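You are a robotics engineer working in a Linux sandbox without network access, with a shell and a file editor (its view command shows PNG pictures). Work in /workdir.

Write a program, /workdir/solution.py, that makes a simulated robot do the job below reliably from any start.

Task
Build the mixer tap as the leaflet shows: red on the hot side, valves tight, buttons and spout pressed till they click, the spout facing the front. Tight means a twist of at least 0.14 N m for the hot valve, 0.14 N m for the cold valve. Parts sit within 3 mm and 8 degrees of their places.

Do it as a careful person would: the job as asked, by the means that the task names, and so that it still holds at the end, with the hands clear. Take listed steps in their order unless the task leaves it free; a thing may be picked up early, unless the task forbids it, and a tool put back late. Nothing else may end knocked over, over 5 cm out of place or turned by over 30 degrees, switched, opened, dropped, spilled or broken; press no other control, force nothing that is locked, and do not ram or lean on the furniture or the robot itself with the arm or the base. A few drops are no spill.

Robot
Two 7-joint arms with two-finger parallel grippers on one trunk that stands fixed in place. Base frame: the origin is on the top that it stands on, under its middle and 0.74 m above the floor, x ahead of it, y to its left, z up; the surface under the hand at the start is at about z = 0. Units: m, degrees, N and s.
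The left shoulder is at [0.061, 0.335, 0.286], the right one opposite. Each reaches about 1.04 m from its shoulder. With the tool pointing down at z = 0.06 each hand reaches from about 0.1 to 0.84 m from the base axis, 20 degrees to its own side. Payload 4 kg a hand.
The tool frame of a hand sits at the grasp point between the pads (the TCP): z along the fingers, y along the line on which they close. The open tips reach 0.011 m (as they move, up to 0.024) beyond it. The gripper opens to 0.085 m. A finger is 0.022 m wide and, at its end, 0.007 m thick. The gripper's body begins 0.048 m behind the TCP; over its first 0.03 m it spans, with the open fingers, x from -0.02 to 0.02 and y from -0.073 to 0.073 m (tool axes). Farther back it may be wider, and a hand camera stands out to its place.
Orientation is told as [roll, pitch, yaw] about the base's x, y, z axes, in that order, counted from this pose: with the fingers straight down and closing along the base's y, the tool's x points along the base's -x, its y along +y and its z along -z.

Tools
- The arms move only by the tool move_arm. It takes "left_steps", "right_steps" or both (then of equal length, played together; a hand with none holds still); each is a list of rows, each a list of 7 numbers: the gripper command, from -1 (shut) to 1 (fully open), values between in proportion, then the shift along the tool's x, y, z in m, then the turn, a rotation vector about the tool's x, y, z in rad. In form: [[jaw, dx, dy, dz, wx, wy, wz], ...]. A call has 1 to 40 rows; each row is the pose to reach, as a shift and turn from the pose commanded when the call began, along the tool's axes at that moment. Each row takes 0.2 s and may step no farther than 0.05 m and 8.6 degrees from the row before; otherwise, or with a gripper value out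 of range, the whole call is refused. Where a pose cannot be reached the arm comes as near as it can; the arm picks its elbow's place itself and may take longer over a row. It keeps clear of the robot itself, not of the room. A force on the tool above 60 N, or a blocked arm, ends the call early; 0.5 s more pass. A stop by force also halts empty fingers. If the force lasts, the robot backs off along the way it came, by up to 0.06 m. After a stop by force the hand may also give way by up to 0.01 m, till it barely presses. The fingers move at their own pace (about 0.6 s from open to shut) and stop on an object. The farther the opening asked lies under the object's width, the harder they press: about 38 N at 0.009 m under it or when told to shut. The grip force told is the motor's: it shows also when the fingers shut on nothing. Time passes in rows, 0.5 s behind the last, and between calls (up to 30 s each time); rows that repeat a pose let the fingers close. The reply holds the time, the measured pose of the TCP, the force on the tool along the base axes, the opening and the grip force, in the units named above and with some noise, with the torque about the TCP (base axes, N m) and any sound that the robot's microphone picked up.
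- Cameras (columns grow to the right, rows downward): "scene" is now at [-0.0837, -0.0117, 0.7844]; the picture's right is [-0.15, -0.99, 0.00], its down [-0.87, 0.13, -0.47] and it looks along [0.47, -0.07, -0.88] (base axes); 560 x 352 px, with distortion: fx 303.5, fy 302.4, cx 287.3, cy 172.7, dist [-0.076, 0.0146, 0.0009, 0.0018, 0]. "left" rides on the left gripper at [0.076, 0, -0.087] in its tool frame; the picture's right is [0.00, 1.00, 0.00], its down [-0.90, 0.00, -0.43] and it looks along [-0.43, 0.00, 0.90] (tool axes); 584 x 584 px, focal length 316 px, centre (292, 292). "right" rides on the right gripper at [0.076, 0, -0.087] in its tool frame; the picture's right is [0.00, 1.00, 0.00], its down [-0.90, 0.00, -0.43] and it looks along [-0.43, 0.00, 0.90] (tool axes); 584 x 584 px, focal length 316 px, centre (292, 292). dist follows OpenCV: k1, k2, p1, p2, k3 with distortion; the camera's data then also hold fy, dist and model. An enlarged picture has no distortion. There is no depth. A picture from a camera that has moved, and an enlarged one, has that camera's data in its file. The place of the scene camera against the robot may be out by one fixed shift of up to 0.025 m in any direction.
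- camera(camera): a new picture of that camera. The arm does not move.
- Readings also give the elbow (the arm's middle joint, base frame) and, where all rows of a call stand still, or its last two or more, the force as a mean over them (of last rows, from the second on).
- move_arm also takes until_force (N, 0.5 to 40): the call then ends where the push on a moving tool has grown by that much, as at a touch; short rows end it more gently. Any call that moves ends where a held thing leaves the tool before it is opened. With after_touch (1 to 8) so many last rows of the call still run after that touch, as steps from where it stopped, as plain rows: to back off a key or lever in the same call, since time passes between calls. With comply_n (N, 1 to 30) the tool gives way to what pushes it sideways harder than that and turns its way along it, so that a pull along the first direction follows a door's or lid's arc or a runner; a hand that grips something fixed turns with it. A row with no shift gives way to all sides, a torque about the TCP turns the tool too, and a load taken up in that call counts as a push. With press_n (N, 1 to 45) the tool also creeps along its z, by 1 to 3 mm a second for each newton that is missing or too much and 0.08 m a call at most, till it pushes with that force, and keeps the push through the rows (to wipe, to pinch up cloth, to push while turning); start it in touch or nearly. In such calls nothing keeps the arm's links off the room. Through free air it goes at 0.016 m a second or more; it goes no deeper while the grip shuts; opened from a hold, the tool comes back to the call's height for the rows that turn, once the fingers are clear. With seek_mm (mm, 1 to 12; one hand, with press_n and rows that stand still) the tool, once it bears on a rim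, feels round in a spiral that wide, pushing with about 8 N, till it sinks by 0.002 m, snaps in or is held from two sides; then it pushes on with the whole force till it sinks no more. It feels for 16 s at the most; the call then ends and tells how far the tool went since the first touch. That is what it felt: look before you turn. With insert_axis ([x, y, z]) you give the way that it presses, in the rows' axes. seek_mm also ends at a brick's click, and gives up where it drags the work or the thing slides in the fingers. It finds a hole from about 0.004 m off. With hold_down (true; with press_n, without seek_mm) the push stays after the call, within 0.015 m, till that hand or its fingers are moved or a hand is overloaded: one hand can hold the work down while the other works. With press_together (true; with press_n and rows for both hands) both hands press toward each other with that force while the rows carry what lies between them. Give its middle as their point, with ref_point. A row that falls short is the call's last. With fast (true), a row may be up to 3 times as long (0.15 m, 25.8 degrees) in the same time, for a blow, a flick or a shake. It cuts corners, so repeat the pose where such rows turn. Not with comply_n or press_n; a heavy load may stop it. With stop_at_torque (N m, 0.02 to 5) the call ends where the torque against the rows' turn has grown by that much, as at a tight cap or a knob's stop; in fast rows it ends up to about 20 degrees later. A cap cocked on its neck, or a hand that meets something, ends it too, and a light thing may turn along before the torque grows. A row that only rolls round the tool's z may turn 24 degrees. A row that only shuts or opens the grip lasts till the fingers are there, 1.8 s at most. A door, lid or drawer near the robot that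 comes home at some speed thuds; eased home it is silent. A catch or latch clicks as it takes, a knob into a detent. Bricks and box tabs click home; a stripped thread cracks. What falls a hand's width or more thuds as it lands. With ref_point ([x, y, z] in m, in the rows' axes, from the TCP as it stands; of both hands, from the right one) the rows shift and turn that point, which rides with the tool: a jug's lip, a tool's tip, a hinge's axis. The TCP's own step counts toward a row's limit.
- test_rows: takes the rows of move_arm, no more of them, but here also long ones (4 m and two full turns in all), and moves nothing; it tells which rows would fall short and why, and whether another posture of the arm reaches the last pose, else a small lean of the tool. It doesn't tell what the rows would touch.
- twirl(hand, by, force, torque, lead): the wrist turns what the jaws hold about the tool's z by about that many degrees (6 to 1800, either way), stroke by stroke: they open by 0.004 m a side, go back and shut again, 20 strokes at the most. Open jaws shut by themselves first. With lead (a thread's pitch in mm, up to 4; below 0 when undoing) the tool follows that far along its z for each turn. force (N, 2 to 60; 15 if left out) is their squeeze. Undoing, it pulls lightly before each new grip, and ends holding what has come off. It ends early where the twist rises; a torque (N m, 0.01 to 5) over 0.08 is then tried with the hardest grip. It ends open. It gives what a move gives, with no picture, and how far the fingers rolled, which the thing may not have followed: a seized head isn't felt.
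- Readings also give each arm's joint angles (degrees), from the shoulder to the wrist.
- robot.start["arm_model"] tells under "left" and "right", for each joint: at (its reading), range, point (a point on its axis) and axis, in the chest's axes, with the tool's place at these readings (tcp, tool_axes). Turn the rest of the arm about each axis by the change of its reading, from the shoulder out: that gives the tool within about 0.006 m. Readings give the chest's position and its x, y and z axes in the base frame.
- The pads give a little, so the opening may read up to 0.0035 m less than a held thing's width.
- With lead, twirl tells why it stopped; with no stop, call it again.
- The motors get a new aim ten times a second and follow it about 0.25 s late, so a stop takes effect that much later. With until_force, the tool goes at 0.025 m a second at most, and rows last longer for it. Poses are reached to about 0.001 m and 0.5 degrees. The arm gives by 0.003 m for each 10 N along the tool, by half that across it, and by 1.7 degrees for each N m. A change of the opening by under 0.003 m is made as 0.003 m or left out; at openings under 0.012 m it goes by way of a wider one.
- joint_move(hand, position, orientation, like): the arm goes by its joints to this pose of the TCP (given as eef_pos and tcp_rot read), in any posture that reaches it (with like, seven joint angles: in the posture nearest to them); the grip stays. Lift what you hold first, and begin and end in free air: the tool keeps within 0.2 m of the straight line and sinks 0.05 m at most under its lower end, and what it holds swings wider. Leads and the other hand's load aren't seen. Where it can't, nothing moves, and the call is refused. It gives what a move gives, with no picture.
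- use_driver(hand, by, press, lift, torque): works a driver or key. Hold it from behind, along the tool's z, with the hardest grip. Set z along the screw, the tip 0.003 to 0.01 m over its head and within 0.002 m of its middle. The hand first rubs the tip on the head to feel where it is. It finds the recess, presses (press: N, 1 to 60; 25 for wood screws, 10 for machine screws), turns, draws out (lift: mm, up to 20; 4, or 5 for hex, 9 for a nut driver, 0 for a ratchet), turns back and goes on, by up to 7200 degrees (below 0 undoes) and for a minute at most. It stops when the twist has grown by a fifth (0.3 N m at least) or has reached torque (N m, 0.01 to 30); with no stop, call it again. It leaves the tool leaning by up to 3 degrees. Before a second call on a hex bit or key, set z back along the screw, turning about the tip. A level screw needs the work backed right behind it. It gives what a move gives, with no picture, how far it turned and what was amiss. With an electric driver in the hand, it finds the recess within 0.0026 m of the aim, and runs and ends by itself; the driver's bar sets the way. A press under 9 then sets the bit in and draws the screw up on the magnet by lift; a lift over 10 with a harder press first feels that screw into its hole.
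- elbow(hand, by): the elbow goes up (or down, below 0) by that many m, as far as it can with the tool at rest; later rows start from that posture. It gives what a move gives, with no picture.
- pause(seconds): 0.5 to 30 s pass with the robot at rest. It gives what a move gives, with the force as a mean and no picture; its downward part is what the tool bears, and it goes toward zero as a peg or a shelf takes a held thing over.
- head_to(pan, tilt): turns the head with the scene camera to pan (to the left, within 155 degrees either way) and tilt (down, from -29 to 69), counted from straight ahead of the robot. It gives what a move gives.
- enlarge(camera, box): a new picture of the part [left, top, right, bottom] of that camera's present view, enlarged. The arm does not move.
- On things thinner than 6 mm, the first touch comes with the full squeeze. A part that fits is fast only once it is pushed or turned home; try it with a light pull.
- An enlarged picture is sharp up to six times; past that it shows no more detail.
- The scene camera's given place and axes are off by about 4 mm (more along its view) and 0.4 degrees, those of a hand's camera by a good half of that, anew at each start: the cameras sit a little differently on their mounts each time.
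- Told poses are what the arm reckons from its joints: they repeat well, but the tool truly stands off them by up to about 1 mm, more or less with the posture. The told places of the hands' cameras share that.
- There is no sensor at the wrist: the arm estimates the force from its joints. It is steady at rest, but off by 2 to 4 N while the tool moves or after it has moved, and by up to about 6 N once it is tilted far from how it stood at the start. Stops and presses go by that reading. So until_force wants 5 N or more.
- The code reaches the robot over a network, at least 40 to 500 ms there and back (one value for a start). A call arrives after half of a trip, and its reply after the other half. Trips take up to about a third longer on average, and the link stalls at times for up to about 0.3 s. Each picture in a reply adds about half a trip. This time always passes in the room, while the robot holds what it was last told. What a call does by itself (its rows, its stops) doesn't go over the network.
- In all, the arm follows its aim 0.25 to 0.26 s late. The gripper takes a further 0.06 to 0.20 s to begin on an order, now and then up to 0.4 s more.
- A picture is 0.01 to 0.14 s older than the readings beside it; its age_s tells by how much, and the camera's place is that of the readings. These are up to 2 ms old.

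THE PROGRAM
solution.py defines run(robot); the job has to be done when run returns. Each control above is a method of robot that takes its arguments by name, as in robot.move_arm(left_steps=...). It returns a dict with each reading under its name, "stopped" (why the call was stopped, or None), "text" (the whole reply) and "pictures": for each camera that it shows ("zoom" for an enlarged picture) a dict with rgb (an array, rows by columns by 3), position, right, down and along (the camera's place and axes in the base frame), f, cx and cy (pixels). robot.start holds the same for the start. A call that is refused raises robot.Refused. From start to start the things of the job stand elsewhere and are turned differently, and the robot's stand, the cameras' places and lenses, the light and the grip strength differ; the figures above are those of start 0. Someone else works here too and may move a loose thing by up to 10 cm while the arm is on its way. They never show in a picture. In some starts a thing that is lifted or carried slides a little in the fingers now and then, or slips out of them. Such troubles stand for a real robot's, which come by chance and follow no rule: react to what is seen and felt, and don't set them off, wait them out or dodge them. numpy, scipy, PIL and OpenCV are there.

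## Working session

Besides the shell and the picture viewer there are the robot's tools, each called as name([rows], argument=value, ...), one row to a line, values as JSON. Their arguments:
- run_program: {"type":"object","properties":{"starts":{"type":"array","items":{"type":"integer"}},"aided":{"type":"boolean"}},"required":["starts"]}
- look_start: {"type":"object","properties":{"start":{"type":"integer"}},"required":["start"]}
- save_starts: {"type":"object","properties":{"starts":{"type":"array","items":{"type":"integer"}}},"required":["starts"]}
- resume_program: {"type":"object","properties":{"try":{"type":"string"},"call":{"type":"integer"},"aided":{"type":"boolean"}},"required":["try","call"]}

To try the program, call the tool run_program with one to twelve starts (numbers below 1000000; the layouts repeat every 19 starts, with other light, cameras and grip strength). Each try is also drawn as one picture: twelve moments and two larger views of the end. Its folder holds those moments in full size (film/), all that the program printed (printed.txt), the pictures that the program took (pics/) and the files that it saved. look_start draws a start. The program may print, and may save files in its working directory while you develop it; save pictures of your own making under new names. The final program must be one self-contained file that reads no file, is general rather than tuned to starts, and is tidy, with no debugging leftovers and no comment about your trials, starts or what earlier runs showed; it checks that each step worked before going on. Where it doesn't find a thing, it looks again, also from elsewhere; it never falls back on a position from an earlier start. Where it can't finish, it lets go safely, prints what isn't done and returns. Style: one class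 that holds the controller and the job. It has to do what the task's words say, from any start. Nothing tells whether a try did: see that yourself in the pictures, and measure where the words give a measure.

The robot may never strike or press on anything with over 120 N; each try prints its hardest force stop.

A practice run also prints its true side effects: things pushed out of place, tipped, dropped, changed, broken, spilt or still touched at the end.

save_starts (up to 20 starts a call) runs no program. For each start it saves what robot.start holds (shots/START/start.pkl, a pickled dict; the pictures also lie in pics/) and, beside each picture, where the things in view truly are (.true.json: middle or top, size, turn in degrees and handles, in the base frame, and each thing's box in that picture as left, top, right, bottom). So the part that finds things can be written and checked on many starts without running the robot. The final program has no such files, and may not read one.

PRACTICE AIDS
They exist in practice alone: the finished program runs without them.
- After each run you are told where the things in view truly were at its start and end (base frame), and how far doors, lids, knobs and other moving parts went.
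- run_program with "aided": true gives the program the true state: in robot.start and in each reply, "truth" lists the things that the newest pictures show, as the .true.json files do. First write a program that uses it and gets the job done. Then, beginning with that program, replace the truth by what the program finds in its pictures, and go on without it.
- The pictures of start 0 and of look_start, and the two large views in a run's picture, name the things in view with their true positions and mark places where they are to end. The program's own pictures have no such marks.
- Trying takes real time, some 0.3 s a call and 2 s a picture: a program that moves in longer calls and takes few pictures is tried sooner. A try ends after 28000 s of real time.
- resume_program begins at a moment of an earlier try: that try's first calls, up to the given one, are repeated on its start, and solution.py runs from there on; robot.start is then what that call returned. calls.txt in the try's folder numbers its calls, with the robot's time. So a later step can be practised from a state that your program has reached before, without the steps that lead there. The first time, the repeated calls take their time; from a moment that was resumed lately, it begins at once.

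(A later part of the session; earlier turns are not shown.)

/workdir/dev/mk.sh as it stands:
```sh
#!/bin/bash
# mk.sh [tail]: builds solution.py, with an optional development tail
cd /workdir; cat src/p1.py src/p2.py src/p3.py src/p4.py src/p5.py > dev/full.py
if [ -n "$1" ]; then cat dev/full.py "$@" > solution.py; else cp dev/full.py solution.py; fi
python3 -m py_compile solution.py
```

```bash
cd /workdir && diff -r src src_bak24 && ls runs | tail -13 && for d in runs/026_*; do echo "$d snaps $(grep -c snap $d/log.txt) nips $(grep -c 'stopped move_arm.*torque' $d/log.txt) other-sounds: $(grep heard $d/log.txt | grep -v snap | sed 's/.*heard//' | sort | uniq -c | tr '\n' ';')"; done; grep -n -B22 -A22 "fingers met something" runs/026_start202/log.txt | cut -c1-200
```

```text
025_start201
026_start1001
026_start1004
026_start1007
026_start1010
026_start1013
026_start202
026_start203
026_start204
026_start205
026_start206
026_start207
026_start208
runs/026_start1001 snaps 3 nips 4 other-sounds: 
runs/026_start1004 snaps 3 nips 4 other-sounds: 
runs/026_start1007 snaps 3 nips 4 other-sounds: 
runs/026_start1010 snaps 3 nips 4 other-sounds: 
runs/026_start1013 snaps 3 nips 4 other-sounds: 
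runs/026_start202 snaps 3 nips 4 other-sounds: 
runs/026_start203 snaps 3 nips 4 other-sounds: 
runs/026_start204 snaps 3 nips 4 other-sounds: 
runs/026_start205 snaps 3 nips 4 other-sounds: 
runs/026_start206 snaps 3 nips 4 other-sounds: 
runs/026_start207 snaps 3 nips 4 other-sounds: 
runs/026_start208 snaps 3 nips 4 other-sounds: 
220-[ 694.4 c312 cpu33] grasped ring right lean 0 cost 0.0 opening 0.0474 tool [ 446.3 -234.3   34.7] t0.4 h-75
221-        feel  [-0.6 -0.1  0.2] 0.1
222-      hold#87 moved 0.6 seen [0.83, 0.83, 0.83, 0.83, 0.82] d [-0.2 -0.2  0.4] tilt 0.2 spin 0.0 | err [ 1.  -0.3 -0.5] true tilt 0 yaw -176.0
223-      hold#88 moved 0.6 seen [0.82, 0.82, 0.82, 0.82, 0.82] d [-0.2 -0.1 -0.5] tilt 0.2 spin -0.0 | err [ 1.6 -1.1  0. ] true tilt 0 yaw -146.0
224-      place#89 [0.8] [-0.   0.4]
225-      gap 92.4 [ 24.3 -26. ] [-0.4, -0.5, -1.4]
226-        feel  [0.3 0.1 0.3] 0.3
227-      hold#90 moved 1.2 seen [0.78, 0.78, 0.78, 0.78, 0.77] d [ 0.6 -0.   0.9] tilt 0.4 spin 0.0 | err [ 1.4 -0.2 -0.7] true tilt 0 yaw -146.0
228-        feel  [-0.2 -0.2 -0.8] 0.3
229-        feel  [-0.2  0.1 -0. ] 0.5
230-        feel  [0.1 0.3 2.3] 0.3
231-      gap -1.7 [0.1 0.2] [-0.8, 0.2, 4.5]
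232-      look#91x1 ring seen 0.51 [265.8 -60.6  47.3] t0.0 h-45 | err [ 0.9 -0.6 -0.7] true tilt 0 yaw -146.0
233-[ 715.7 c327 cpu34]    done ring [ 0.3 -0.5 -0.7] t0.0 h-45
234-[ 715.7 c327 cpu34] == spout
235-      look#92x1 spout seen 0.73 [359.   82.7  25.5] t90.0 h-179 | err [ 1.9  2.  -4.1] true tilt 90 yaw 19.0
236-      look#93x1 spout seen 0.74 [358.6  81.6  24.5] t89.3 h-179 | err [ 1.3  0.9 -3.3] true tilt 90 yaw 19.0
237-      look#94x1 spout seen 0.69 [359.2  81.1  25.4] t89.5 h-179 | err [ 1.9  0.4 -3.3] true tilt 90 yaw 19.0
238-      look#94x2 spout seen 0.69 [358.7  81.8  27.1] t89.7 h-179 | err [ 1.4  1.  -1.7] true tilt 90 yaw 19.0
239-        feel  [-0.3 -0.   0.8] 0.2
240-        feel  [-0.3 -0.6 -0.4] 0.4
241-        feel TOUCH [0.1 0.  4.6] 0.2
242:spout: the fingers met something
243-[ 746.3 c342 cpu36] dump 7 grasp < grasp < take < fetch < install < install < attempt
244-[ 749.4 c344 cpu36] == spout
245-[ 753.1 c358 cpu39] search
246-      look#108x1 spout seen 0.67 [358.4  83.5  26.5] t91.4 h-177 | err [ 1.2  2.8 -3.6] true tilt 90 yaw 19.0
247-      look#109x1 spout seen 0.74 [358.6  81.7  24.5] t89.4 h-179 | err [ 1.3  1.  -3.6] true tilt 90 yaw 19.0
248-      look#110x1 spout seen 0.69 [359.1  81.2  24.9] t89.3 h-179 | err [ 1.8  0.4 -3.2] true tilt 90 yaw 19.0
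249-      look#110x2 spout seen 0.69 [358.5  82.   27. ] t89.6 h-179 | err [ 1.2  1.3 -1.5] true tilt 90 yaw 19.0
250-        feel  [-0.  -0.  -0.1] 0.2
251-        feel  [0.4 0.2 0. ] 0.6
252-        feel  [-0.2  0.2  0.4] 0.2
253-[ 787.1 c372 cpu42] grasped spout right lean 90 cost 135.0 opening 0.0192 tool [357.7 -19.6  39.2] t1.3 h-90
254-        feel  [ 0.7 -0.5  0. ] 0.1
255-      hold#113 moved 4.0 seen [[0.58, 0.3], [0.19, 0.38], [0.25, 0.35], [0.25, 0.28], [0.27, 0.29]] d [ 0.  -1.2 -1.8] tilt 0.4 spin -1.8 | err [-1.   1.6  0.9] true tilt 90 yaw -8.0
256-      hold#116 moved 2.9 seen [[0.6, 0.48], [0.6, 0.47], [0.6, 0.47], [0.28, 0.44], [0.61, 0.47]] d [-0.3  0.9  1.2] tilt 0.9 spin 0.2 | err [ 0.4  1.1 -0.2] true tilt 1 yaw -59.0
257-      place#116 [] [0. 0.]
258-      gap 82.2 [-0.2 -0.4] [2.9, 2.3, -1.0]
259-        feel  [-0.1  0.   0.1] 0.4
260-      hold#119 moved 0.8 seen [[0.6, 0.43], [0.25, 0.27], [0.15, 0.25], [0.26, 0.24], [0.19, 0.25]] d [0.2 0.5 0.3] tilt 0.2 spin -0.0 | err [ 0.7  0.7 -0.8] true tilt 0 yaw -60.0
261-        feel  [-0.5 -0.1  0.1] 0.2
262-        feel  [ 0.3  0.4 -0. ] 0.3
263-        feel  [-0.4  0.5 -0.1] 0.4
264-      gap 0.8 [ 0. -0.] [1.3, 1.5, -2.3]
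```

```bash
cd /workdir && grep -n -B16 -A12 "fingers met something" runs/025_start198/log.txt | cut -c1-200; echo ======; grep -n -B16 -A30 "did not close on it" runs/026_start204/log.txt | cut -c1-200
```

```text
240-        feel  [-0.1  0.3  0.9] 0.6
241-        feel  [ 0.7 -0.  -0.7] 0.3
242-      hold#92 moved 1.5 seen [0.78, 0.79, 0.78, 0.78, 0.77] d [ 0.2  1.  -0.1] tilt 2.3 spin -0.0 | err [-0.9  0.9 -0.4] true tilt 2 yaw 101.0
243-        feel  [-0.2 -0.2 -0.3] 0.2
244-        feel  [-0.5  0.1  0.6] 0.3
245-        feel TOUCH [-0.8  1.   3.8] 0.2
246-      gap -0.2 [ 0.6 -0.3] [-2.7, 2.5, 1.9]
247-      look#93x1 ring seen 0.46 [314.8  89.7  47.5] t0.0 h-45 | err [-1.2  0.7 -0.5] true tilt 0 yaw 101.0
248-[ 683.3 c336 cpu34]    done ring [ 0.4 -1.1 -0.6] t0.0 h-45
249-[ 683.3 c336 cpu34] == spout
250-      look#94x1 spout seen 0.68 [407.1 233.5  26.8] t91.4 h-177 | err [ 0.4  3.1 -3.7] true tilt 90 yaw 19.0
251-      look#95x1 spout seen 0.50 [406.  234.1  26.5] t90.7 h-176 | err [ 1.2  4.6 -2.6] true tilt 90 yaw 19.0
252-      look#95x2 spout seen 0.50 [406.8 233.1  28.4] t90.1 h-178 | err [ 0.2  2.7 -0.8] true tilt 90 yaw 19.0
253-      look#96x1 spout seen 0.60 [405.9 233.8  26.9] t90.2 h-177 | err [ 0.8  4.1 -2.2] true tilt 90 yaw 19.0
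254-      look#96x3 spout seen 0.57 [406.8 233.2  27.9] t90.0 h-179 | err [ 0.3  2.8 -1.3] true tilt 90 yaw 19.0
255-        feel TOUCH [  0.4 -32.3  27.8] 0.5
256:spout: the fingers met something
257-[ 703.2 c347 cpu37] dump 7 grasp < grasp < take < fetch < install < install < attempt
258-[ 706.2 c349 cpu37] == spout
259-[ 710.4 c363 cpu40] search
260-      look#110x1 spout seen 0.68 [406.9 233.5  27. ] t91.5 h-177 | err [ 0.2  3.  -3.4] true tilt 90 yaw 19.0
261-      look#111x1 spout seen 0.52 [405.7 234.3  26.4] t90.6 h-176 | err [ 1.   4.8 -2.9] true tilt 90 yaw 19.0
262-      look#111x2 spout seen 0.50 [406.6 233.   29. ] t90.7 h-178 | err [ 0.1  2.6 -1. ] true tilt 90 yaw 19.0
263-      look#112x1 spout seen 0.55 [406.1 230.9  29.2] t89.8 h-179 | err [-0.   0.7 -0.1] true tilt 90 yaw 19.0
264-      look#112x3 spout seen 0.48 [406.5 232.9  29. ] t90.5 h-179 | err [ 0.2  2.6 -1. ] true tilt 90 yaw 19.0
265-        feel  [-0.3 -0.4 -0. ] 0.2
266-        feel  [ 0.   0.2 -0.1] 0.3
267-        feel  [0.1 0.3 0.1] 0.5
268-[ 737.0 c375 cpu42] grasped spout left lean 50 cost 100.0 opening 0.0196 tool [407.7 121.8  39. ] t40.8 h91
======
135-      hold#53 moved 1.6 seen [0.56, 0.33, 0.64, 0.64, 0.38] d [ 1.1  0.1 -1. ] tilt 0.2 spin 0.1 | err [0.9 0.5 0.7] true tilt 1 yaw -80.0
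136-      place#54 [0.85] [ 0.1 -1. ]
137-      gap 93.2 [ 28.  -15.5] [1.0, 0.2, -0.6]
138-        feel  [ 0.5  0.4 -0.1] 0.1
139-      hold#55 moved 0.4 seen [0.61, 0.45, 0.38, 0.61, 0.61] d [-0.2  0.3 -0. ] tilt 0.2 spin -0.0 | err [0.6 0.5 1.5] true tilt 1 yaw -80.0
140-        feel  [-0.4  0.7  0.3] 0.4
141-        feel  [ 0.6 -0.5 -0.7] 0.4
142-        feel TOUCH [0.  0.2 5.2] 0.3
143-      gap 1.2 [0.1 0.2] [-0.6, 0.3, 0.8]
144-      look#56x1 cover seen 0.71 [317.2 -36.4  48.1] t0.0 h-30 | err [ 1.2  0.6 -0.4] true tilt 0 yaw -80.0
145-[ 524.9 c210 cpu28]    done cold cover [ 0.3 -0.3  0.1] t0.0 h-30
146-[ 524.9 c210 cpu28] == cold handle
147-      look#57x1 handle seen 0.70 [ 387.6 -272.6   12. ] t0.0 h-100 | err [ 1.6  0.4 -0. ] true tilt 0 yaw 80.0
148-        feel  [-0.1 -0.   0.5] 0.3
149-        feel  [ 0.   0.5 -0.2] 0.5
150-        feel  [-0.3 -0.1 -0.5] 0.5
151:cold handle: the fingers did not close on it
152-[ 538.4 c218 cpu29] dump 7 grasp < grasp < take < fetch < install < install < attempt
153-[ 541.1 c220 cpu29] == cold handle
154-      look#58x1 handle seen 0.09 [ 417.7 -277.6   23.5] t0.0 h19 | err [ 87.7 -33.6  11.5] true tilt 0 yaw 78.0
155-      look#59x1 handle seen 0.20 [ 359.5 -252.4   14.1] t17.4 h-48 | err [ 31.1 -10.6   1.7] true tilt 0 yaw 78.0
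156-      look#60x1 handle seen 0.06 [ 387.5 -278.1   12. ] t0.0 h-108 | err [ 57.5 -34.1   0. ] true tilt 0 yaw 78.0
157-cold handle: it is not where it was expected
158-[ 552.6 c229 cpu31] dump 7 locate < locate < take < fetch < install < install < attempt
159-[ 552.6 c229 cpu31] == cold handle
160-[ 556.2 c240 cpu40] search
161-      look#71x1 handle seen 0.72 [ 331. -244.   12.] t0.0 h78 | err [ 1. -0. -0.] true tilt 0 yaw 78.0
162-        feel  [-0.1 -0.  -0. ] 0.2
163-        feel  [-0.4  0.1  0.6] 0.3
164-        feel  [ 0.1 -0.2 -0.2] 0.4
165-[ 579.3 c246 cpu40] grasped handle right lean 0 cost 0.0 opening 0.036 tool [ 331.2 -244.3   37.8] t0.2 h-57
166-        feel  [-0.2  0.7 -0.7] 0.1
167-      hold#72 moved 0.7 seen [0.7, 0.69, 0.7, 0.69, 0.69] d [ 0.2 -0.2  0.4] tilt 0.2 spin -0.5 | err [ 1.6  1.2 -1.4] true tilt 0 yaw 78.0
168-      hold#73 moved 1.4 seen [0.66, 0.67, 0.66, 0.66, 0.66] d [-0.3 -0.  -1.4] tilt 0.2 spin 0.4 | err [0.8 0.1 0.8] true tilt 0 yaw 90.0
169-      place#74 [0.79] [0.4 0.1]
170-      gap 46.8 [ 24.5 -25.2] [-0.1, -0.2, -1.6]
171-        feel  [0.1 0.5 0.3] 0.5
172-      hold#75 moved 1.2 seen [0.65, 0.65, 0.66, 0.67, 0.65] d [-0.   0.2  0.9] tilt 0.2 spin -0.6 | err [ 1.7  0.7 -0.5] true tilt 0 yaw 89.0
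173-        feel  [ 0.3 -0.7 -0.1] 0.4
174-        feel  [-0.   0.6  0.6] 0.2
175-        feel TOUCH [-0.4 -0.2  3.9] 0.2
176-      gap -0.1 [-0.4 -0.1] [-0.7, -0.8, 2.5]
177-      look#76x1 handle seen 0.65 [317.1 -35.8  94.7] t0.0 h-0 | err [ 1.1  0.2 -0.3] true tilt 0 yaw 90.0
178-[ 596.2 c261 cpu41]    done cold handle [-0.2  0.2 -0.3] t0.0 h-0
179-[ 596.2 c261 cpu41] == hot handle
180-[ 600.0 c269 cpu52] search
181-      look#84x1 handle seen 0.58 [458.8 386.7   7.6] t40.5 h138 | err [1.5 1.6 0.4] true tilt 41 yaw -34.0
```

```bash
cd /workdir && cat src/p1.py
```

```text
"""Builds the mixer tap that the leaflet shows.

Parts are found by fitting their drawn edges to the pictures, taken with a grasp that is planned
for wherever they lie, and put home by sight and touch. Each one is looked at again before the
next step begins.

Poses are 4 x 4 matrices. Lengths are in m and angles in degrees; the drawings of parts are in mm.
A RuntimeError stands for a setback from which a step may start over.
"""
from contextlib import suppress
from itertools import product
from types import SimpleNamespace as Record

import cv2
import numpy as np
from numpy.linalg import inv, norm
from scipy import ndimage
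from scipy.spatial.transform import Rotation


# ---------------------------------------------------------------------------------- geometry

def unit(v):
    return v / (norm(v, axis=-1, keepdims=True) + 1e-12)


def shift(x=0.0, y=0.0, z=0.0):
    pose = np.eye(4)
    pose[:3, 3] = x, y, z
    return pose


def turn(axis, degrees):
    """The rotation, or the array of rotations, about the axis 'x', 'y' or 'z'."""
    angle = np.radians(degrees)
    i, j = {'x': (1, 2), 'y': (2, 0), 'z': (0, 1)}[axis]
    pose = np.zeros(np.shape(angle) + (4, 4)) + np.eye(4)
    pose[..., i, i] = pose[..., j, j] = np.cos(angle)
    pose[..., j, i], pose[..., i, j] = np.sin(angle), -np.sin(angle)
    return pose


CIRCLE = turn('z', np.arange(0, 360, 20))[:, :3, 0]


def as_pose(step):
    """The pose of a shift and a rotation vector (rad)."""
    pose = shift(*step[:3])
    pose[:3, :3] = cv2.Rodrigues(np.array(step[3:6], float))[0]
    return pose


def as_step(pose):
    return np.r_[pose[:3, 3], Rotation.from_matrix(pose[:3, :3]).as_rotvec()]


def apart(a, b):
    """The distance and the angle between two poses."""
    step = as_step(inv(a) @ b)
    return norm(step[:3]), np.degrees(norm(step[3:]))


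def moved(pose, points):
    return np.atleast_2d(points) @ np.swapaxes(pose[..., :3, :3], -1, -2) + pose[..., None, :3, 3]


def tilt_of(pose):
    return np.degrees(np.arccos(np.clip(pose[..., 2, 2], -1, 1)))


def heading_of(pose):
    return np.degrees(np.arctan2(pose[..., 1, 0] - pose[..., 0, 1], pose[..., 0, 0] + pose[..., 1, 1]))


def wrapped(degrees, period=360):
    return (degrees + period / 2) % period - period / 2


def cylinder_gaps(points, cylinders):
    """Distances from points to the nearest of some cylinders, each a row of end, end, radius."""
    middle, span = (cylinders[:, :3] + cylinders[:, 3:6]) / 2, cylinders[:, 3:6] - cylinders[:, :3]
    axis = unit(span)
    along = points @ axis.T - (middle * axis).sum(1)
    square = (points ** 2).sum(-1)[..., None] - 2 * points @ middle.T + (middle ** 2).sum(1)
    side = np.sqrt(np.maximum(square - along ** 2, 0)) - cylinders[:, 6]
    end = abs(along) - norm(span, axis=1) / 2
    outside = np.hypot(np.maximum(side, 0), np.maximum(end, 0))
    return (outside + np.minimum(np.maximum(side, end), 0)).min(-1, initial=1.0)


def moved_cylinders(pose, cylinders):
    return np.c_[moved(pose, cylinders[:, :3]), moved(pose, cylinders[:, 3:6]), cylinders[:, 6]]


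# --------------------------------------------------------------------------------- the robot

HANDS = {'left': 1, 'right': -1}
DOWN = turn('y', 180)
SHOULDER, UPPER_ARM, FOREARM, WRIST_TO_TCP = np.array([0.06, 0.33, 0.285]), 0.4208, 0.3143, 0.3095
JOINT_LOW = np.array([-160, -115, -160, 20, -160, -108, -163])
JOINT_HIGH = np.array([160, 115, 160, 139, 160, 108, 163])
SWIVELS = np.array([0, -15, 15, -32, 32, -55, 55])
FULLY_OPEN = 0.085
HAND_CAMERA = shift(0.0758, 0, -0.0866) @ turn('y', -25.51) @ turn('z', 90)
TRUNK = np.array([[0, 0, 0, -0.05, 0, 0.85, 0.07],
                  [0.06, 0.33, 0, 0.06, 0.33, 0.34, 0.06],
                  [0.06, -0.33, 0, 0.06, -0.33, 0.34, 0.06]])


def mirrored(hand, pose):
    """The right arm is the mirror image of the left one."""
    mirror = np.diag([1.0, HANDS[hand], 1.0, 1.0])
    return mirror @ pose @ mirror


def links(hand, joints):
    """The poses of shoulder, elbow, wrist and tool at these joint angles."""
    j = np.moveaxis(joints, -1, 0)
    shoulder = shift(*SHOULDER) @ turn('z', -j[0]) @ turn('y', j[1]) @ turn('z', j[2])
    elbow = shoulder @ shift(z=UPPER_ARM) @ turn('y', j[3])
    wrist = elbow @ shift(z=FOREARM) @ turn('z', j[4]) @ turn('y', j[5]) @ turn('z', j[6] + 180)
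    return [mirrored(hand, link) for link in (shoulder, elbow, wrist, wrist @ shift(z=WRIST_TO_TCP))]


def zyz_angles(pose):
    return np.stack([np.degrees(np.arctan2(pose[..., 1, 2], pose[..., 0, 2])), tilt_of(pose),
                     np.degrees(np.arctan2(pose[..., 2, 1], -pose[..., 2, 0]))], -1)


def postures(hand, tools):
    """For each tool pose, the joint angles of several postures and their strain (inf: no reach)."""
    tools = mirrored(hand, tools)[:, None]
    x, y, z = np.moveaxis(tools[..., :3, 3] - WRIST_TO_TCP * tools[..., :3, 2] - SHOULDER, -1, 0)
    cosine = (x * x + y * y + z * z - UPPER_ARM ** 2 - FOREARM ** 2) / (2 * UPPER_ARM * FOREARM)
    bend = np.arccos(np.clip(cosine, -1, 1))
    lead = np.arctan2(FOREARM * np.sin(bend), UPPER_ARM + FOREARM * np.cos(bend))
    upper = (turn('z', np.degrees(np.arctan2(y, x))) @ turn('y', np.degrees(np.arctan2(np.hypot(x, y), z)))
             @ turn('z', SWIVELS) @ turn('y', -np.degrees(lead)))
    bend = np.degrees(bend) + 0 * SWIVELS
    shoulder = zyz_angles(upper)
    shoulder = np.where(abs(shoulder[..., 2:]) > 90, shoulder * [1, -1, 1] + [180, 0, 180], shoulder)
    wrist = zyz_angles(np.swapaxes(upper @ turn('y', bend), -1, -2) @ tools) - [0, 0, 180]
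    joints = np.concatenate([shoulder * [-1, 1, 1], bend[..., None], wrist], -1)
    joints = wrapped(np.concatenate([joints, joints * [1, 1, 1, 1, 1, -1, 1] + [0, 0, 0, 0, 180, 0, 180]], 1))
    room = np.minimum(joints - JOINT_LOW, JOINT_HIGH - joints)
    strain = (0.4 * abs(np.tile(SWIVELS, 2)) + np.maximum([20, 20, 20, 5, 50, 15, 20] - room, 0).sum(-1)
              + 2 * np.maximum(18 - abs(joints[..., 5]), 0))
    return joints, np.where(room.min(-1) > 0, strain, np.inf)


def path_through(route):
    """Joint angles in small steps through those of a route."""
    return np.concatenate([np.linspace(a, b, int(abs(b - a).max() / 3) + 2) for a, b in zip(route, route[1:])])


def arm_spheres(hand, joints):
    """Spheres (centres, radii) round the upper arm and the forearm."""
    shoulder, elbow = links(hand, joints)[:2]
    marks = np.outer([0.5, 0.75, 1], [0, 0, 1])
    return np.concatenate([moved(shoulder, marks * UPPER_ARM), moved(elbow, marks * FOREARM)], -2), 0.075


def arm_cylinders(hand, joints):
    """Cylinders round the upper arm, the forearm and the hand."""
    ends = [link[:3, 3] for link in links(hand, joints)]
    return np.array([np.r_[a + 0.05 * unit(a - b), b + 0.03 * unit(b - a), radius]
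                     for a, b, radius in zip(ends, ends[1:], (0.06, 0.06, 0.095))])


def tip_reach(opening):
    """How far the fingertips stand beyond the TCP."""
    return 0.011 + (np.sqrt(0.057 ** 2 - (opening / 2 - 0.0049) ** 2) - 0.0428) * 13 / 14


def hand_spheres(opening, fingers=True):
    """Spheres (centres, radii) that make up the hand, in the tool frame."""
    half, tip = 500 * opening, 1000 * tip_reach(opening)
    balls = [(0, 0, -z, 50) for z in (180, 220, 265, 310)] + [(0, 0, -105, 43), (0, 0, -140, 45)]
    balls += [(0, y, -68, 21) for y in (-22, 0, 22)] + [(55, y, -145, 27) for y in (-25, 0, 25)]
    balls += [(78, 0, -95, 24), (48, 0, -110, 24), (-40, 0, -90, 22)]
    for x, side in product((-7, 7), (-1, 1)):
        balls += [(x, side * (48 + half / 4), -62, 16), (x, side * (34 + half * 0.6), -44, 13),
                  (x, side * (half + 16), tip - 50, 12)]
    if fingers:
        for x, side in product((-1, 0, 1), (-1, 1)):
            balls += [(11 * x, side * (half + y), tip, 0) for y in (0, 7)]
            balls += [((11 - r) * x, side * (half + r), tip - back, r)
                      for back, r in ((4, 3.5), (11, 4), (19, 5), (28, 6.5), (38, 8.5))]
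    balls = np.array(balls) / 1000
    return balls[:, :3], balls[:, 3]


def behind_fingers(points, opening):
    """Which of these points, in the hand camera's frame, the fingers hide."""
    half, tip = opening / 2, tip_reach(opening)
    eye = HAND_CAMERA[:3, 3]
    rays = points @ HAND_CAMERA[:3, :3].T + 1e-9
    rays[:, 1] = abs(rays[:, 1])
    hidden = np.zeros(len(points), bool)
    for low, high in (((-0.012, half - 0.0005, tip - 0.04), (0.012, half + 0.011, tip + 0.001)),
                      ((-0.021, half - 0.004, -0.07), (0.021, half + 0.035, tip - 0.036)),
                      ((-0.021, -0.001, -0.1), (0.021, 0.075, -0.046))):
        a, b = (low - eye) / rays, (high - eye) / rays
        hidden |= np.minimum(a, b).max(1) < np.minimum(np.maximum(a, b).min(1), 1.02)
    return hidden
```

```bash
cd /workdir && cat src/p2.py
```

```text
# ------------------------------------------------------------------------------------- sight

VOXEL = 0.0005
FINE = (2, 1.2, 0.7, 0.35)  # mm: the search widths of a close fit


def make_view(rgb, focal, centre, camera, opening=None):
    """A picture without distortion. The opening is that of the fingers in a hand's picture.

    Where the picture has a fourth channel and that is 0, its edges are ignored.
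    """
    return Record(rgb=rgb, focal=focal, centre=np.array(centre), camera=camera, opening=opening, fields={})


def pixels(view, seen):
    """The pixels of points that are given in the camera's frame."""
    return view.centre + view.focal * seen[..., :2] / np.maximum(seen[..., 2:], 1e-3)


def project(view, points):
    return pixels(view, (points - view.camera[:3, 3]) @ view.camera[:3, :3])


def at_height(view, pixel, z):
    """The points at height z that these pixels show."""
    ray = (pixel - view.centre) / view.focal @ view.camera[:3, :2].T + view.camera[:3, 2]
    return view.camera[:3, 3] + ray * (z - view.camera[2, 3]) / np.minimum(ray[..., 2:], -1e-3)


def magnification(view, point):
    """Pixels per metre at a point."""
    return view.focal / ((point - view.camera[:3, 3]) @ view.camera[:3, 2])


def sample(image, pixel):
    count = pixel.size // 2
    grid = np.zeros((count // 1024 * 1024 + 1024, 2), np.float32)
    grid[:count] = pixel.reshape(-1, 2) - 0.5
    values = cv2.remap(image, grid.reshape(-1, 1024, 2), None, cv2.INTER_LINEAR)
    return values.reshape(len(grid), -1)[:count].reshape(*pixel.shape[:-1], -1)


def cropped(view, point, radius, cell):
    """The part of a view round a point, with pixels no finer than cell."""
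    scale, size = magnification(view, point), np.array(view.rgb.shape[1::-1])
    middle, shrink = project(view, point), min(1, 1 / (cell * scale))
    low = np.clip(middle - 1.25 * radius * scale, 0, size - 40).astype(int)
    high = np.clip(middle + 1.25 * radius * scale, low + 40, size).astype(int)
    rgb = cv2.resize(view.rgb[low[1]:high[1], low[0]:high[0]], None, fx=shrink, fy=shrink,
                     interpolation=cv2.INTER_AREA)
    return make_view(rgb, view.focal * shrink, (view.centre - low) * shrink, view.camera, view.opening)


def blank_out(view, cylinders):
    """Has the edges ignored where these cylinders show in a view."""
    if view.rgb.shape[2] == 3:
        view.rgb = np.dstack([view.rgb, np.ones_like(view.rgb[..., 0])])
    mask = view.rgb[..., 3].copy()
    for a, b, radius in zip(cylinders[:, :3], cylinders[:, 3:6], cylinders[:, 6] + 0.003):
        rim = radius * CIRCLE[:, :2] @ np.linalg.svd([b - a])[2][1:]
        ends = np.r_[a + rim - 0.002 * unit(b - a), b + rim + 0.002 * unit(b - a)]
        if (magnification(view, ends) > 0).all():
            cv2.fillConvexPoly(mask, cv2.convexHull(project(view, ends).astype(np.int32)), 0)
    view.rgb[..., 3], view.fields = mask, {}


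def stitched(tiles):
    """One view out of several enlarged ones that were taken from the same place."""
    focal, size = tiles[0].focal, np.array(tiles[0].rgb.shape[1::-1])
    low = np.min([-t.centre / t.focal for t in tiles], 0) * focal
    high = np.max([(size - t.centre) / t.focal for t in tiles], 0) * focal
    width, height = (int(n) for n in high - low)
    total = np.zeros((height, width, 4), np.float32)
    for tile in tiles:
        feather = np.outer(*(np.bartlett(n + 2)[1:-1] ** 2 for n in tile.rgb.shape[:2]))[..., None]
        scale = focal / tile.focal
        warp = np.c_[scale * np.eye(2), (0.5 - tile.centre) * scale - low - 0.5]
        total += cv2.warpAffine(np.dstack([tile.rgb * feather, feather]).astype(np.float32), warp, (width, height))
    rgb = (total[..., :3] / np.maximum(total[..., 3:], 1e-20)).round().astype(np.uint8)
    return make_view(rgb, focal, -low, tiles[0].camera, tiles[0].opening)


def gradients(view):
    """The gradients of a view as vectors of twice their angle, and their energy."""
    image = cv2.GaussianBlur(16 * np.sqrt(view.rgb[..., :3].astype(np.float32) + 4), (0, 0), 0.8)
    gx, gy = cv2.Scharr(image, -1, 1, 0) / 32, cv2.Scharr(image, -1, 0, 1) / 32
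    xx, yy, xy = (np.einsum('ijk,ijk->ij', a, b) for a, b in ((gx, gx), (gy, gy), (gx, gy)))
    return np.dstack([xx - yy, 2 * xy]) * view.rgb[..., 3:].min(2, initial=1, keepdims=True), xx + yy


def edge_field(view, blur=0.0):
    """The edges of a view as vectors of twice their angle, about 1 long whatever their contrast."""
    if 'sharp' not in view.fields:
        vectors, energy = gradients(view)
        level = cv2.GaussianBlur(energy, (0, 0), 2.0) + 0.3 * energy + 3 * np.median(energy[::3, ::3]) + 1
        view.fields['sharp'] = vectors / level[..., None]
    octave = round(2 * np.log2(max(blur, 0.5)))
    if octave <= -2:
        return view.fields['sharp']
    if octave not in view.fields:
        gain = np.float32(np.sqrt(1 + 2.0 ** octave))
        view.fields[octave] = cv2.GaussianBlur(view.fields['sharp'], (0, 0), 2 ** (octave / 2)) * gain
    return view.fields[octave]


def doubled(normals):
    return np.stack([normals[:, 0] ** 2 - normals[:, 1] ** 2, 2 * normals[:, 0] * normals[:, 1]], 1)


def pattern_of(line):
    """What an outline expects of the edge field, less a share of what mere straight lines would give."""
    expected = doubled(line.normal)
    expected -= line.discount * line.weight @ expected / (line.weight.sum() + 1e-9)
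    return expected * line.weight[:, None] / max(line.weight.sum(), 0.6 * line.total, 1e-9)


def make_shape(pieces, loops=(), gap=0.002, discount=1):
    """The edges of a thing made of turned pieces, and of closed loops of straight edges.

    A piece is a profile and its pose. The profile's corners run anticlockwise; each is radius and
    height in mm, then optionally the weight of its rim and that of the outline of the next side.
    discount is the share in pattern_of.
    """
    rims, sides, hull, profiles = [], [], [], []
    for corners, pose in pieces:
        table = np.array([(corner + (1, 1))[:4] for corner in corners], float)
        profile = table[:, :2] / 1000
        runs = np.roll(profile, -1, 0) - profile
        normals = unit(runs[:, ::-1] * [1, -1])
        origin, (x, y, z) = pose[:3, 3], pose[:3, :3].T
        profiles.append((profile, origin, z))
        for i, (radius, height) in enumerate(profile):
            angles = np.linspace(0, 2 * np.pi, max(12, int(2 * np.pi * radius / gap)), endpoint=False)[:, None]
            out = np.cos(angles) * x + np.sin(angles) * y
            hull.append(origin + radius * out + height * z)
            if radius > 0 and table[i, 2] > 0:
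                bisector = unit(normals[i] + normals[i - 1])
                rims.append(np.c_[hull[-1], np.cross(z, out), bisector[0] * out + bisector[1] * z,
                                  np.full(len(out), table[i, 2])])
            count = int(norm(runs[i]) / gap + 0.4)
            if normals[i, 0] > 0.1 and table[i, 3] > 0:
                sides += [np.r_[profile[i] + runs[i] * (k + 0.5) / count, normals[i], table[i, 3], origin, x, y, z]
                          for k in range(count)]
    for loop in loops:
        loop = np.array(loop) / 1000
        for a, b in zip(loop, np.roll(loop, -1, 0)):
            rims.append([np.r_[p, unit(b - a), 0, 0, 1, 1] for p in np.linspace(a, b, int(norm(b - a) / gap / 2))])
    hull = np.concatenate(hull)
    low = hull.min(0) - 0.002
    solid = np.zeros(((hull.max(0) + 0.002 - low) / VOXEL).astype(int) + 1, bool)
    for profile, origin, axis in profiles:
        fill_turned(solid, low, profile, origin, axis)
    return Record(rims=np.concatenate(rims), sides=np.reshape(sides, (-1, 17)), low=low, solid=solid, discount=discount,
                  hull=hull[::max(1, len(hull) // 150)], middle=(hull.min(0) + hull.max(0)) / 2, sketches={})


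def fill_turned(solid, low, profile, origin, axis):
    """Marks the voxels that lie inside one turned piece."""
    (radius, top), bottom = profile.max(0), profile[:, 1].min() - 0.001
    section = np.zeros((int((top - bottom) * 1e4) + 20, int(radius * 1e4) + 20), np.uint8)
    cv2.fillPoly(section, [np.round((profile - [0, bottom]) * 1e4).astype(np.int32)], 1)
    ends, pad = origin + np.outer([bottom, top], axis), radius * np.sqrt(1.0001 - axis ** 2)
    first = np.maximum((ends.min(0) - pad - low) / VOXEL, 0).astype(int)
    last = np.minimum((ends.max(0) + pad - low) / VOXEL + 1, solid.shape).astype(int)
    grid = np.ix_(*[(low[k] + (np.arange(first[k], last[k]) + 0.5) * VOXEL - origin[k]).astype(np.float32)
                    for k in range(3)])
    z = sum(g * np.float32(a) for g, a in zip(grid, axis))
    r = np.sqrt(np.maximum(sum(g * g for g in grid) - z * z, 0))
    solid[tuple(map(slice, first, last))] |= section[
        np.clip(((z - np.float32(bottom)) * 1e4).astype(np.int16), 0, len(section) - 1),
        np.minimum((r * 1e4).astype(np.int16), section.shape[1] - 1)] > 0


def self_hidden(shape, points, eye):
    steps = np.arange(0.0005, 0.06, 0.0012)[:, None]
    cells = (((points - shape.low)[:, None] + unit(eye - points)[:, None] * steps) / VOXEL).astype(np.int32)
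    return shape.solid.ravel()[np.ravel_multi_index(np.moveaxis(cells, -1, 0), shape.solid.shape, 'clip')].any(1)


def edges_from(shape, eye):
    """The rims and outlines that an eye sees: rows of point, tangent, outward normal and weight."""
    r, height, out, up, weight = shape.sides[:, :5].T[..., None]
    origin, x, y, z = np.split(shape.sides[:, 5:], 4, 1)
    ex, ey, ez = (((eye - origin) * axis).sum(1, keepdims=True) for axis in (x, y, z))
    cosine = (out * r - up * (ez - height)) / (out * np.hypot(ex, ey) + 1e-9)
    edges = [shape.rims]
    for side in (1, -1):
        angle = np.arctan2(ey, ex) + side * np.arccos(np.clip(cosine, -1, 1))
        e = np.cos(angle) * x + np.sin(angle) * y
        rows = np.c_[origin + r * e + height * z, out * z - up * e, out * e + up * z, weight]
        edges.append(rows[abs(cosine[:, 0]) < 0.97])
    edges = np.concatenate(edges)
    return edges[~self_hidden(shape, edges[:, :3] + 0.0006 * edges[:, 6:9], eye)]


def sketch_from(shape, eye):
    """A thinned-out edges_from that is kept for all eyes in about that direction."""
    key = (*np.round(6 * unit(eye - shape.middle)), norm(eye) < 0.45)
    if key not in shape.sketches:
        edges = edges_from(shape, shape.middle + unit(np.array(key[:3])) * (0.2 if key[3] else 0.8))
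        shape.sketches[key] = edges[::len(edges) // 130 + 1].astype(np.float32)
    return shape.sketches[key]


def outline(shape, view, seen_pose, edges_of=edges_from):
    """Where the edges of a shape, posed in the camera's frame, fall in a view."""
    rotation, position = seen_pose[:3, :3], seen_pose[:3, 3]
    edges = edges_of(shape, -position @ rotation)
    seen = edges[:, :3] @ rotation.T + position
    pixel, scale = pixels(view, seen), view.focal / seen[:, 2]
    tangent = 1e4 * (pixels(view, seen + 1e-4 * edges[:, 3:6] @ rotation.T) - pixel)
    length = np.hypot(*tangent.T) + 1e-9
    weight = edges[:, 9] * np.minimum(length / scale, 1)
    keep = (pixel > 3).all(1) & (pixel < np.array(view.rgb.shape[1::-1]) - 3).all(1) & (weight > 0.05)
    if view.opening is not None:
        keep &= ~behind_fingers(seen, view.opening)
    return Record(points=edges[keep, :3], pixel=pixel[keep], weight=weight[keep], scale=scale[keep],
                  normal=(tangent[:, ::-1] * [1, -1] / length[:, None])[keep], total=weight.sum(),
                  discount=shape.discount)


def support(shape, view, seen_pose):
    """How well a view bears out the edges of a posed shape: 0 by chance, near 1 at best."""
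    line = outline(shape, view, seen_pose)
    if len(line.pixel) < 12:
        return 0.0
    found = sample(edge_field(view, 0.0002 * line.scale.mean()), line.pixel)
    return float((found / np.maximum(norm(found, axis=1), 1)[:, None] * pattern_of(line)).sum())


def align(shape, views, seen_pose, spread, widths):
    """The numbers x with which seen_pose(x, view) lays the shape's edges best on those of the views.

    spread tells how far each number may lie from 0; widths (mm) narrow the search round by round.
    """
    spread = np.asarray(spread, float)
    x, steps = np.zeros(len(spread)), np.linspace(-3, 3, 31)
    for width in np.array(widths) / 1000:
        slopes, profiles, weights = [], [], []
        for view in views:
            line = outline(shape, view, seen_pose(x, view))
            if len(line.pixel) < 8:
                continue
            nudged = pixels(view, moved(np.array([seen_pose(x + d, view) for d in 1e-5 * np.eye(len(x))]), line.points))
            slopes.append((((nudged - line.pixel) * line.normal).sum(2) * 1e5 / line.scale / width).T)
            across = line.pixel[:, None] + (line.normal * line.scale[:, None] * width)[:, None] * steps[:, None]
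            found = sample(edge_field(view, 0.15 * width * line.scale.mean()), across)
            profiles.append(np.maximum((found * doubled(line.normal)[:, None]).sum(2), 0) ** 2)
            weights.append(line.weight)
        if not slopes:
            break
        slopes, profiles, weights = map(np.concatenate, (slopes, profiles, weights))
        change = np.zeros(len(x))
        for sigma in (1.2, 1, 0.8, 0.7, 0.6, 0.5, 0.45, 0.4, 0.4, 0.4):
            votes = profiles * np.exp(-0.5 * ((steps - (slopes @ change)[:, None]) / sigma) ** 2)
            mass = votes.sum(1)
            pull = slopes.T * (0.1 * weights * mass / (mass + 0.3) / sigma ** 2)
            change = np.linalg.solve(pull @ slopes + np.diag(spread ** -2),
                                     pull @ (votes @ steps / (mass + 1e-9)) - x / spread ** 2)
        x = x + change
    return x


def fit(shape, views, pose, spread, widths=FINE, about=None):
    """Refines a pose. Gives the new one and its support in each view.

    spread is that of its shift, and of its turn (rad) about its middle or the given point. The shape may look
    a little larger or smaller than drawn, so its size tells its distance only roughly.
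    """
    pivot = shift(*moved(pose, shape.middle if about is None else about)[0])
    local = inv(pivot) @ pose
    seen_pivot = {id(view): inv(view.camera) @ pivot for view in views}

    def seen_pose(x, view):
        return seen_pivot[id(view)] @ as_pose(x) @ np.diag([1 + x[6]] * 3 + [1]) @ local

    x = align(shape, views, seen_pose, [*spread, 0.008], widths)
    return pivot @ as_pose(x) @ local, [support(shape, view, seen_pose(x, view)) for view in views]


def slide_over(shape, view, poses, reach, level=True):
    """Slides each pose over a view by up to reach, level or else across the view. Gives its best place and score."""
    middles = moved(poses, shape.middle)[:, 0]
    span = 2 * int(reach * magnification(view, middles[0]) / 2 + 1)
    field = np.pad(edge_field(view, 1.4), ((span, span), (span, span), (0, 0))).view(np.complex64)[..., 0]
    windows = np.lib.stride_tricks.sliding_window_view(field, (2 * span + 1,) * 2)[..., ::2, ::2]
    slides, scores = np.zeros((len(poses), 2)), np.zeros(len(poses))
    for i, seen_pose in enumerate(inv(view.camera) @ poses):
        line = outline(shape, view, seen_pose, sketch_from)
        columns, rows = line.pixel.astype(int).T
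        match = np.einsum('i,ijk', (pattern_of(line) @ [1, -1j]).astype(np.complex64), windows[rows, columns]).real
        scores[i], slides[i] = match.max(), np.unravel_index(match.argmax(), match.shape)[::-1]
    poses, slides = poses.copy(), 2 * slides - span
    poses[:, :3, 3] += (at_height(view, project(view, middles) + slides, middles[:, 2:]) - middles if level
                        else slides @ view.camera[:3, :2].T / magnification(view, middles)[:, None])
    return poses, scores


def busy_spots(view, size, z=0.025):
    """Places at height z where bold edges of many directions crowd within size, and how densely."""
    if 'bold' not in view.fields:
        vectors, energy = gradients(view)
        bold = np.dstack([vectors, norm(vectors, axis=2)]) / (energy[..., None] + 100)
        view.fields['bold'] = cv2.resize(bold, None, fx=0.25, fy=0.25, interpolation=cv2.INTER_AREA)
    scale = magnification(view, at_height(view, np.array(view.rgb.shape[1::-1]) / 2, z))
    smooth = cv2.GaussianBlur(view.fields['bold'], (0, 0), 0.4 * size * scale / 4)
    crowd = smooth[..., 2] - norm(smooth[..., :2], axis=2)
    peaks = crowd == ndimage.maximum_filter(crowd, int(size * scale / 4) + 3)
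    return at_height(view, 4 * np.argwhere(peaks)[:, ::-1] + 2, z), crowd[peaks] / crowd.max()


def hue_at(view, points):
    """'red' or 'blue' if many of these points look so, else None."""
    if len(points) < 3:
        return None
    red, green, blue = np.log(sample(view.rgb, project(view, points))[:, :3] + 8.0).T
    shares = {'red': np.mean(red - green > np.maximum(0.3, 0.15 + 0.5 * (green - blue))),
              'blue': np.mean(2 * blue - red - green > 0.5)}
    return max(shares, key=shares.get) if max(shares.values()) > 0.25 else None


def is_wood(rgb):
    """Tells the warm table top from the board, the paper and the walls."""
    warmth = np.log(rgb[..., 0] + 8.0) - np.log(rgb[..., 2] + 8.0)
    return warmth > np.percentile(warmth, 90) - 0.35
```

View /workdir/runs/026_start1007/film.png

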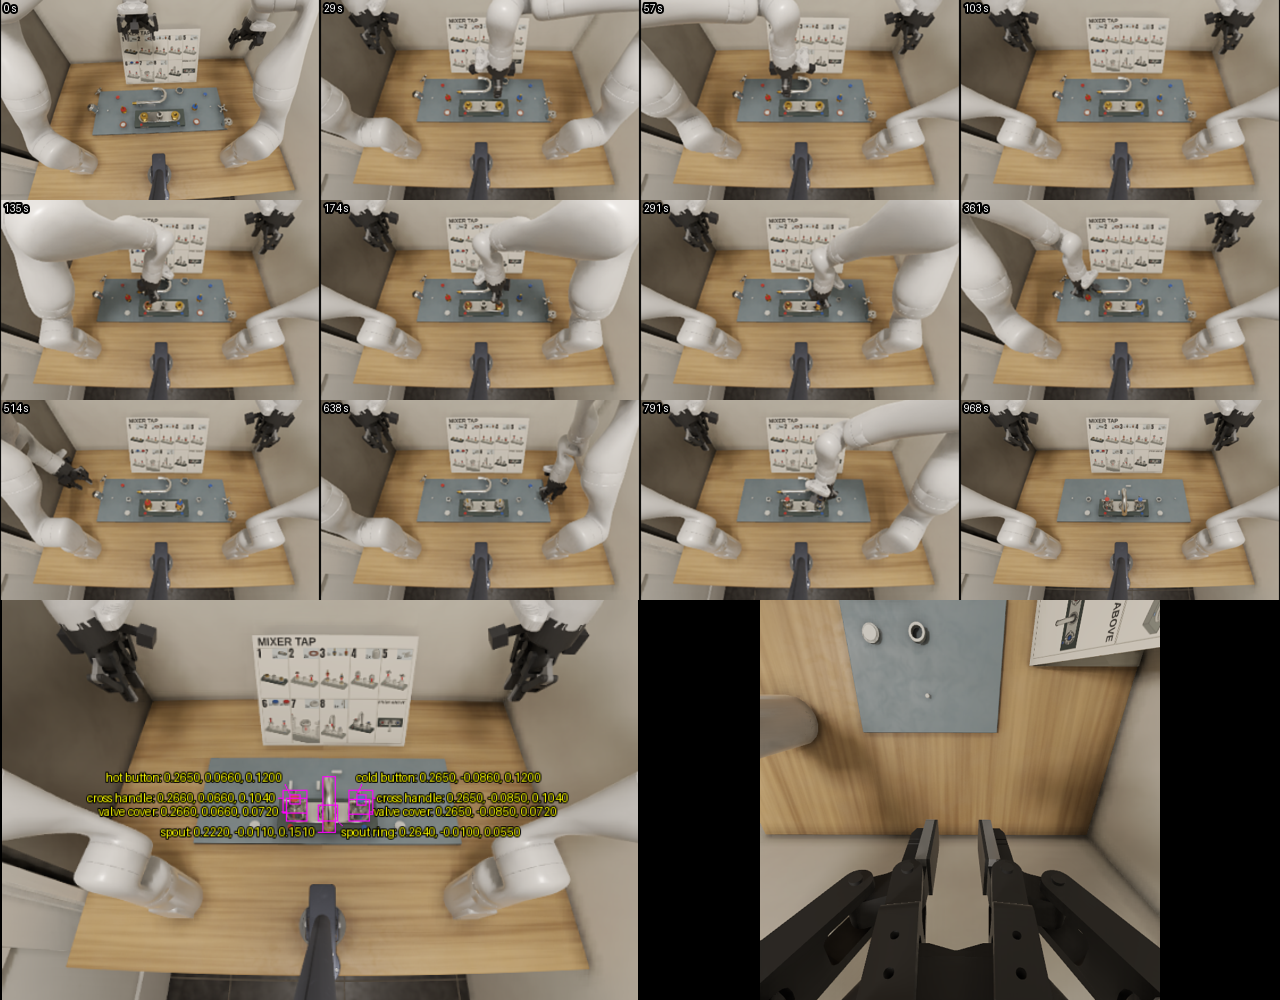

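```bash
cd /workdir && dev/mk.sh && cmp solution.py dev/full.py && echo "long lines: $(awk 'length>120' solution.py | wc -l)"; grep -n "^class \|open(\|pickle\|truth\|print(" solution.py; grep -n -i "start [0-9]\|trial\|earlier run\|debug\|todo" solution.py; md5sum solution.py; cp solution.py dev/final_a.py; ls runs | sed 's/.*start//' | sort -nu | tr '\n' ' '
```

```text
long lines: 0
843:class TapBuilder:
1847:            print(f'{title}: {setback}')
1872:            print('Not done: nothing is fitted, as the bench was not found.')
1881:        print(f'Not done: {", ".join(undone)}.' if undone else 'The tap is built.')
057c2dbc32ab8a3a22f53e1982170953  solution.py
0 1 2 3 4 5 6 7 8 9 10 11 12 13 14 15 16 17 18 19 20 24 25 26 27 28 30 31 35 36 37 88 190 191 192 193 194 195 196 197 198 199 200 201 202 203 204 205 206 207 208 1001 1004 1007 1010 1013 
```

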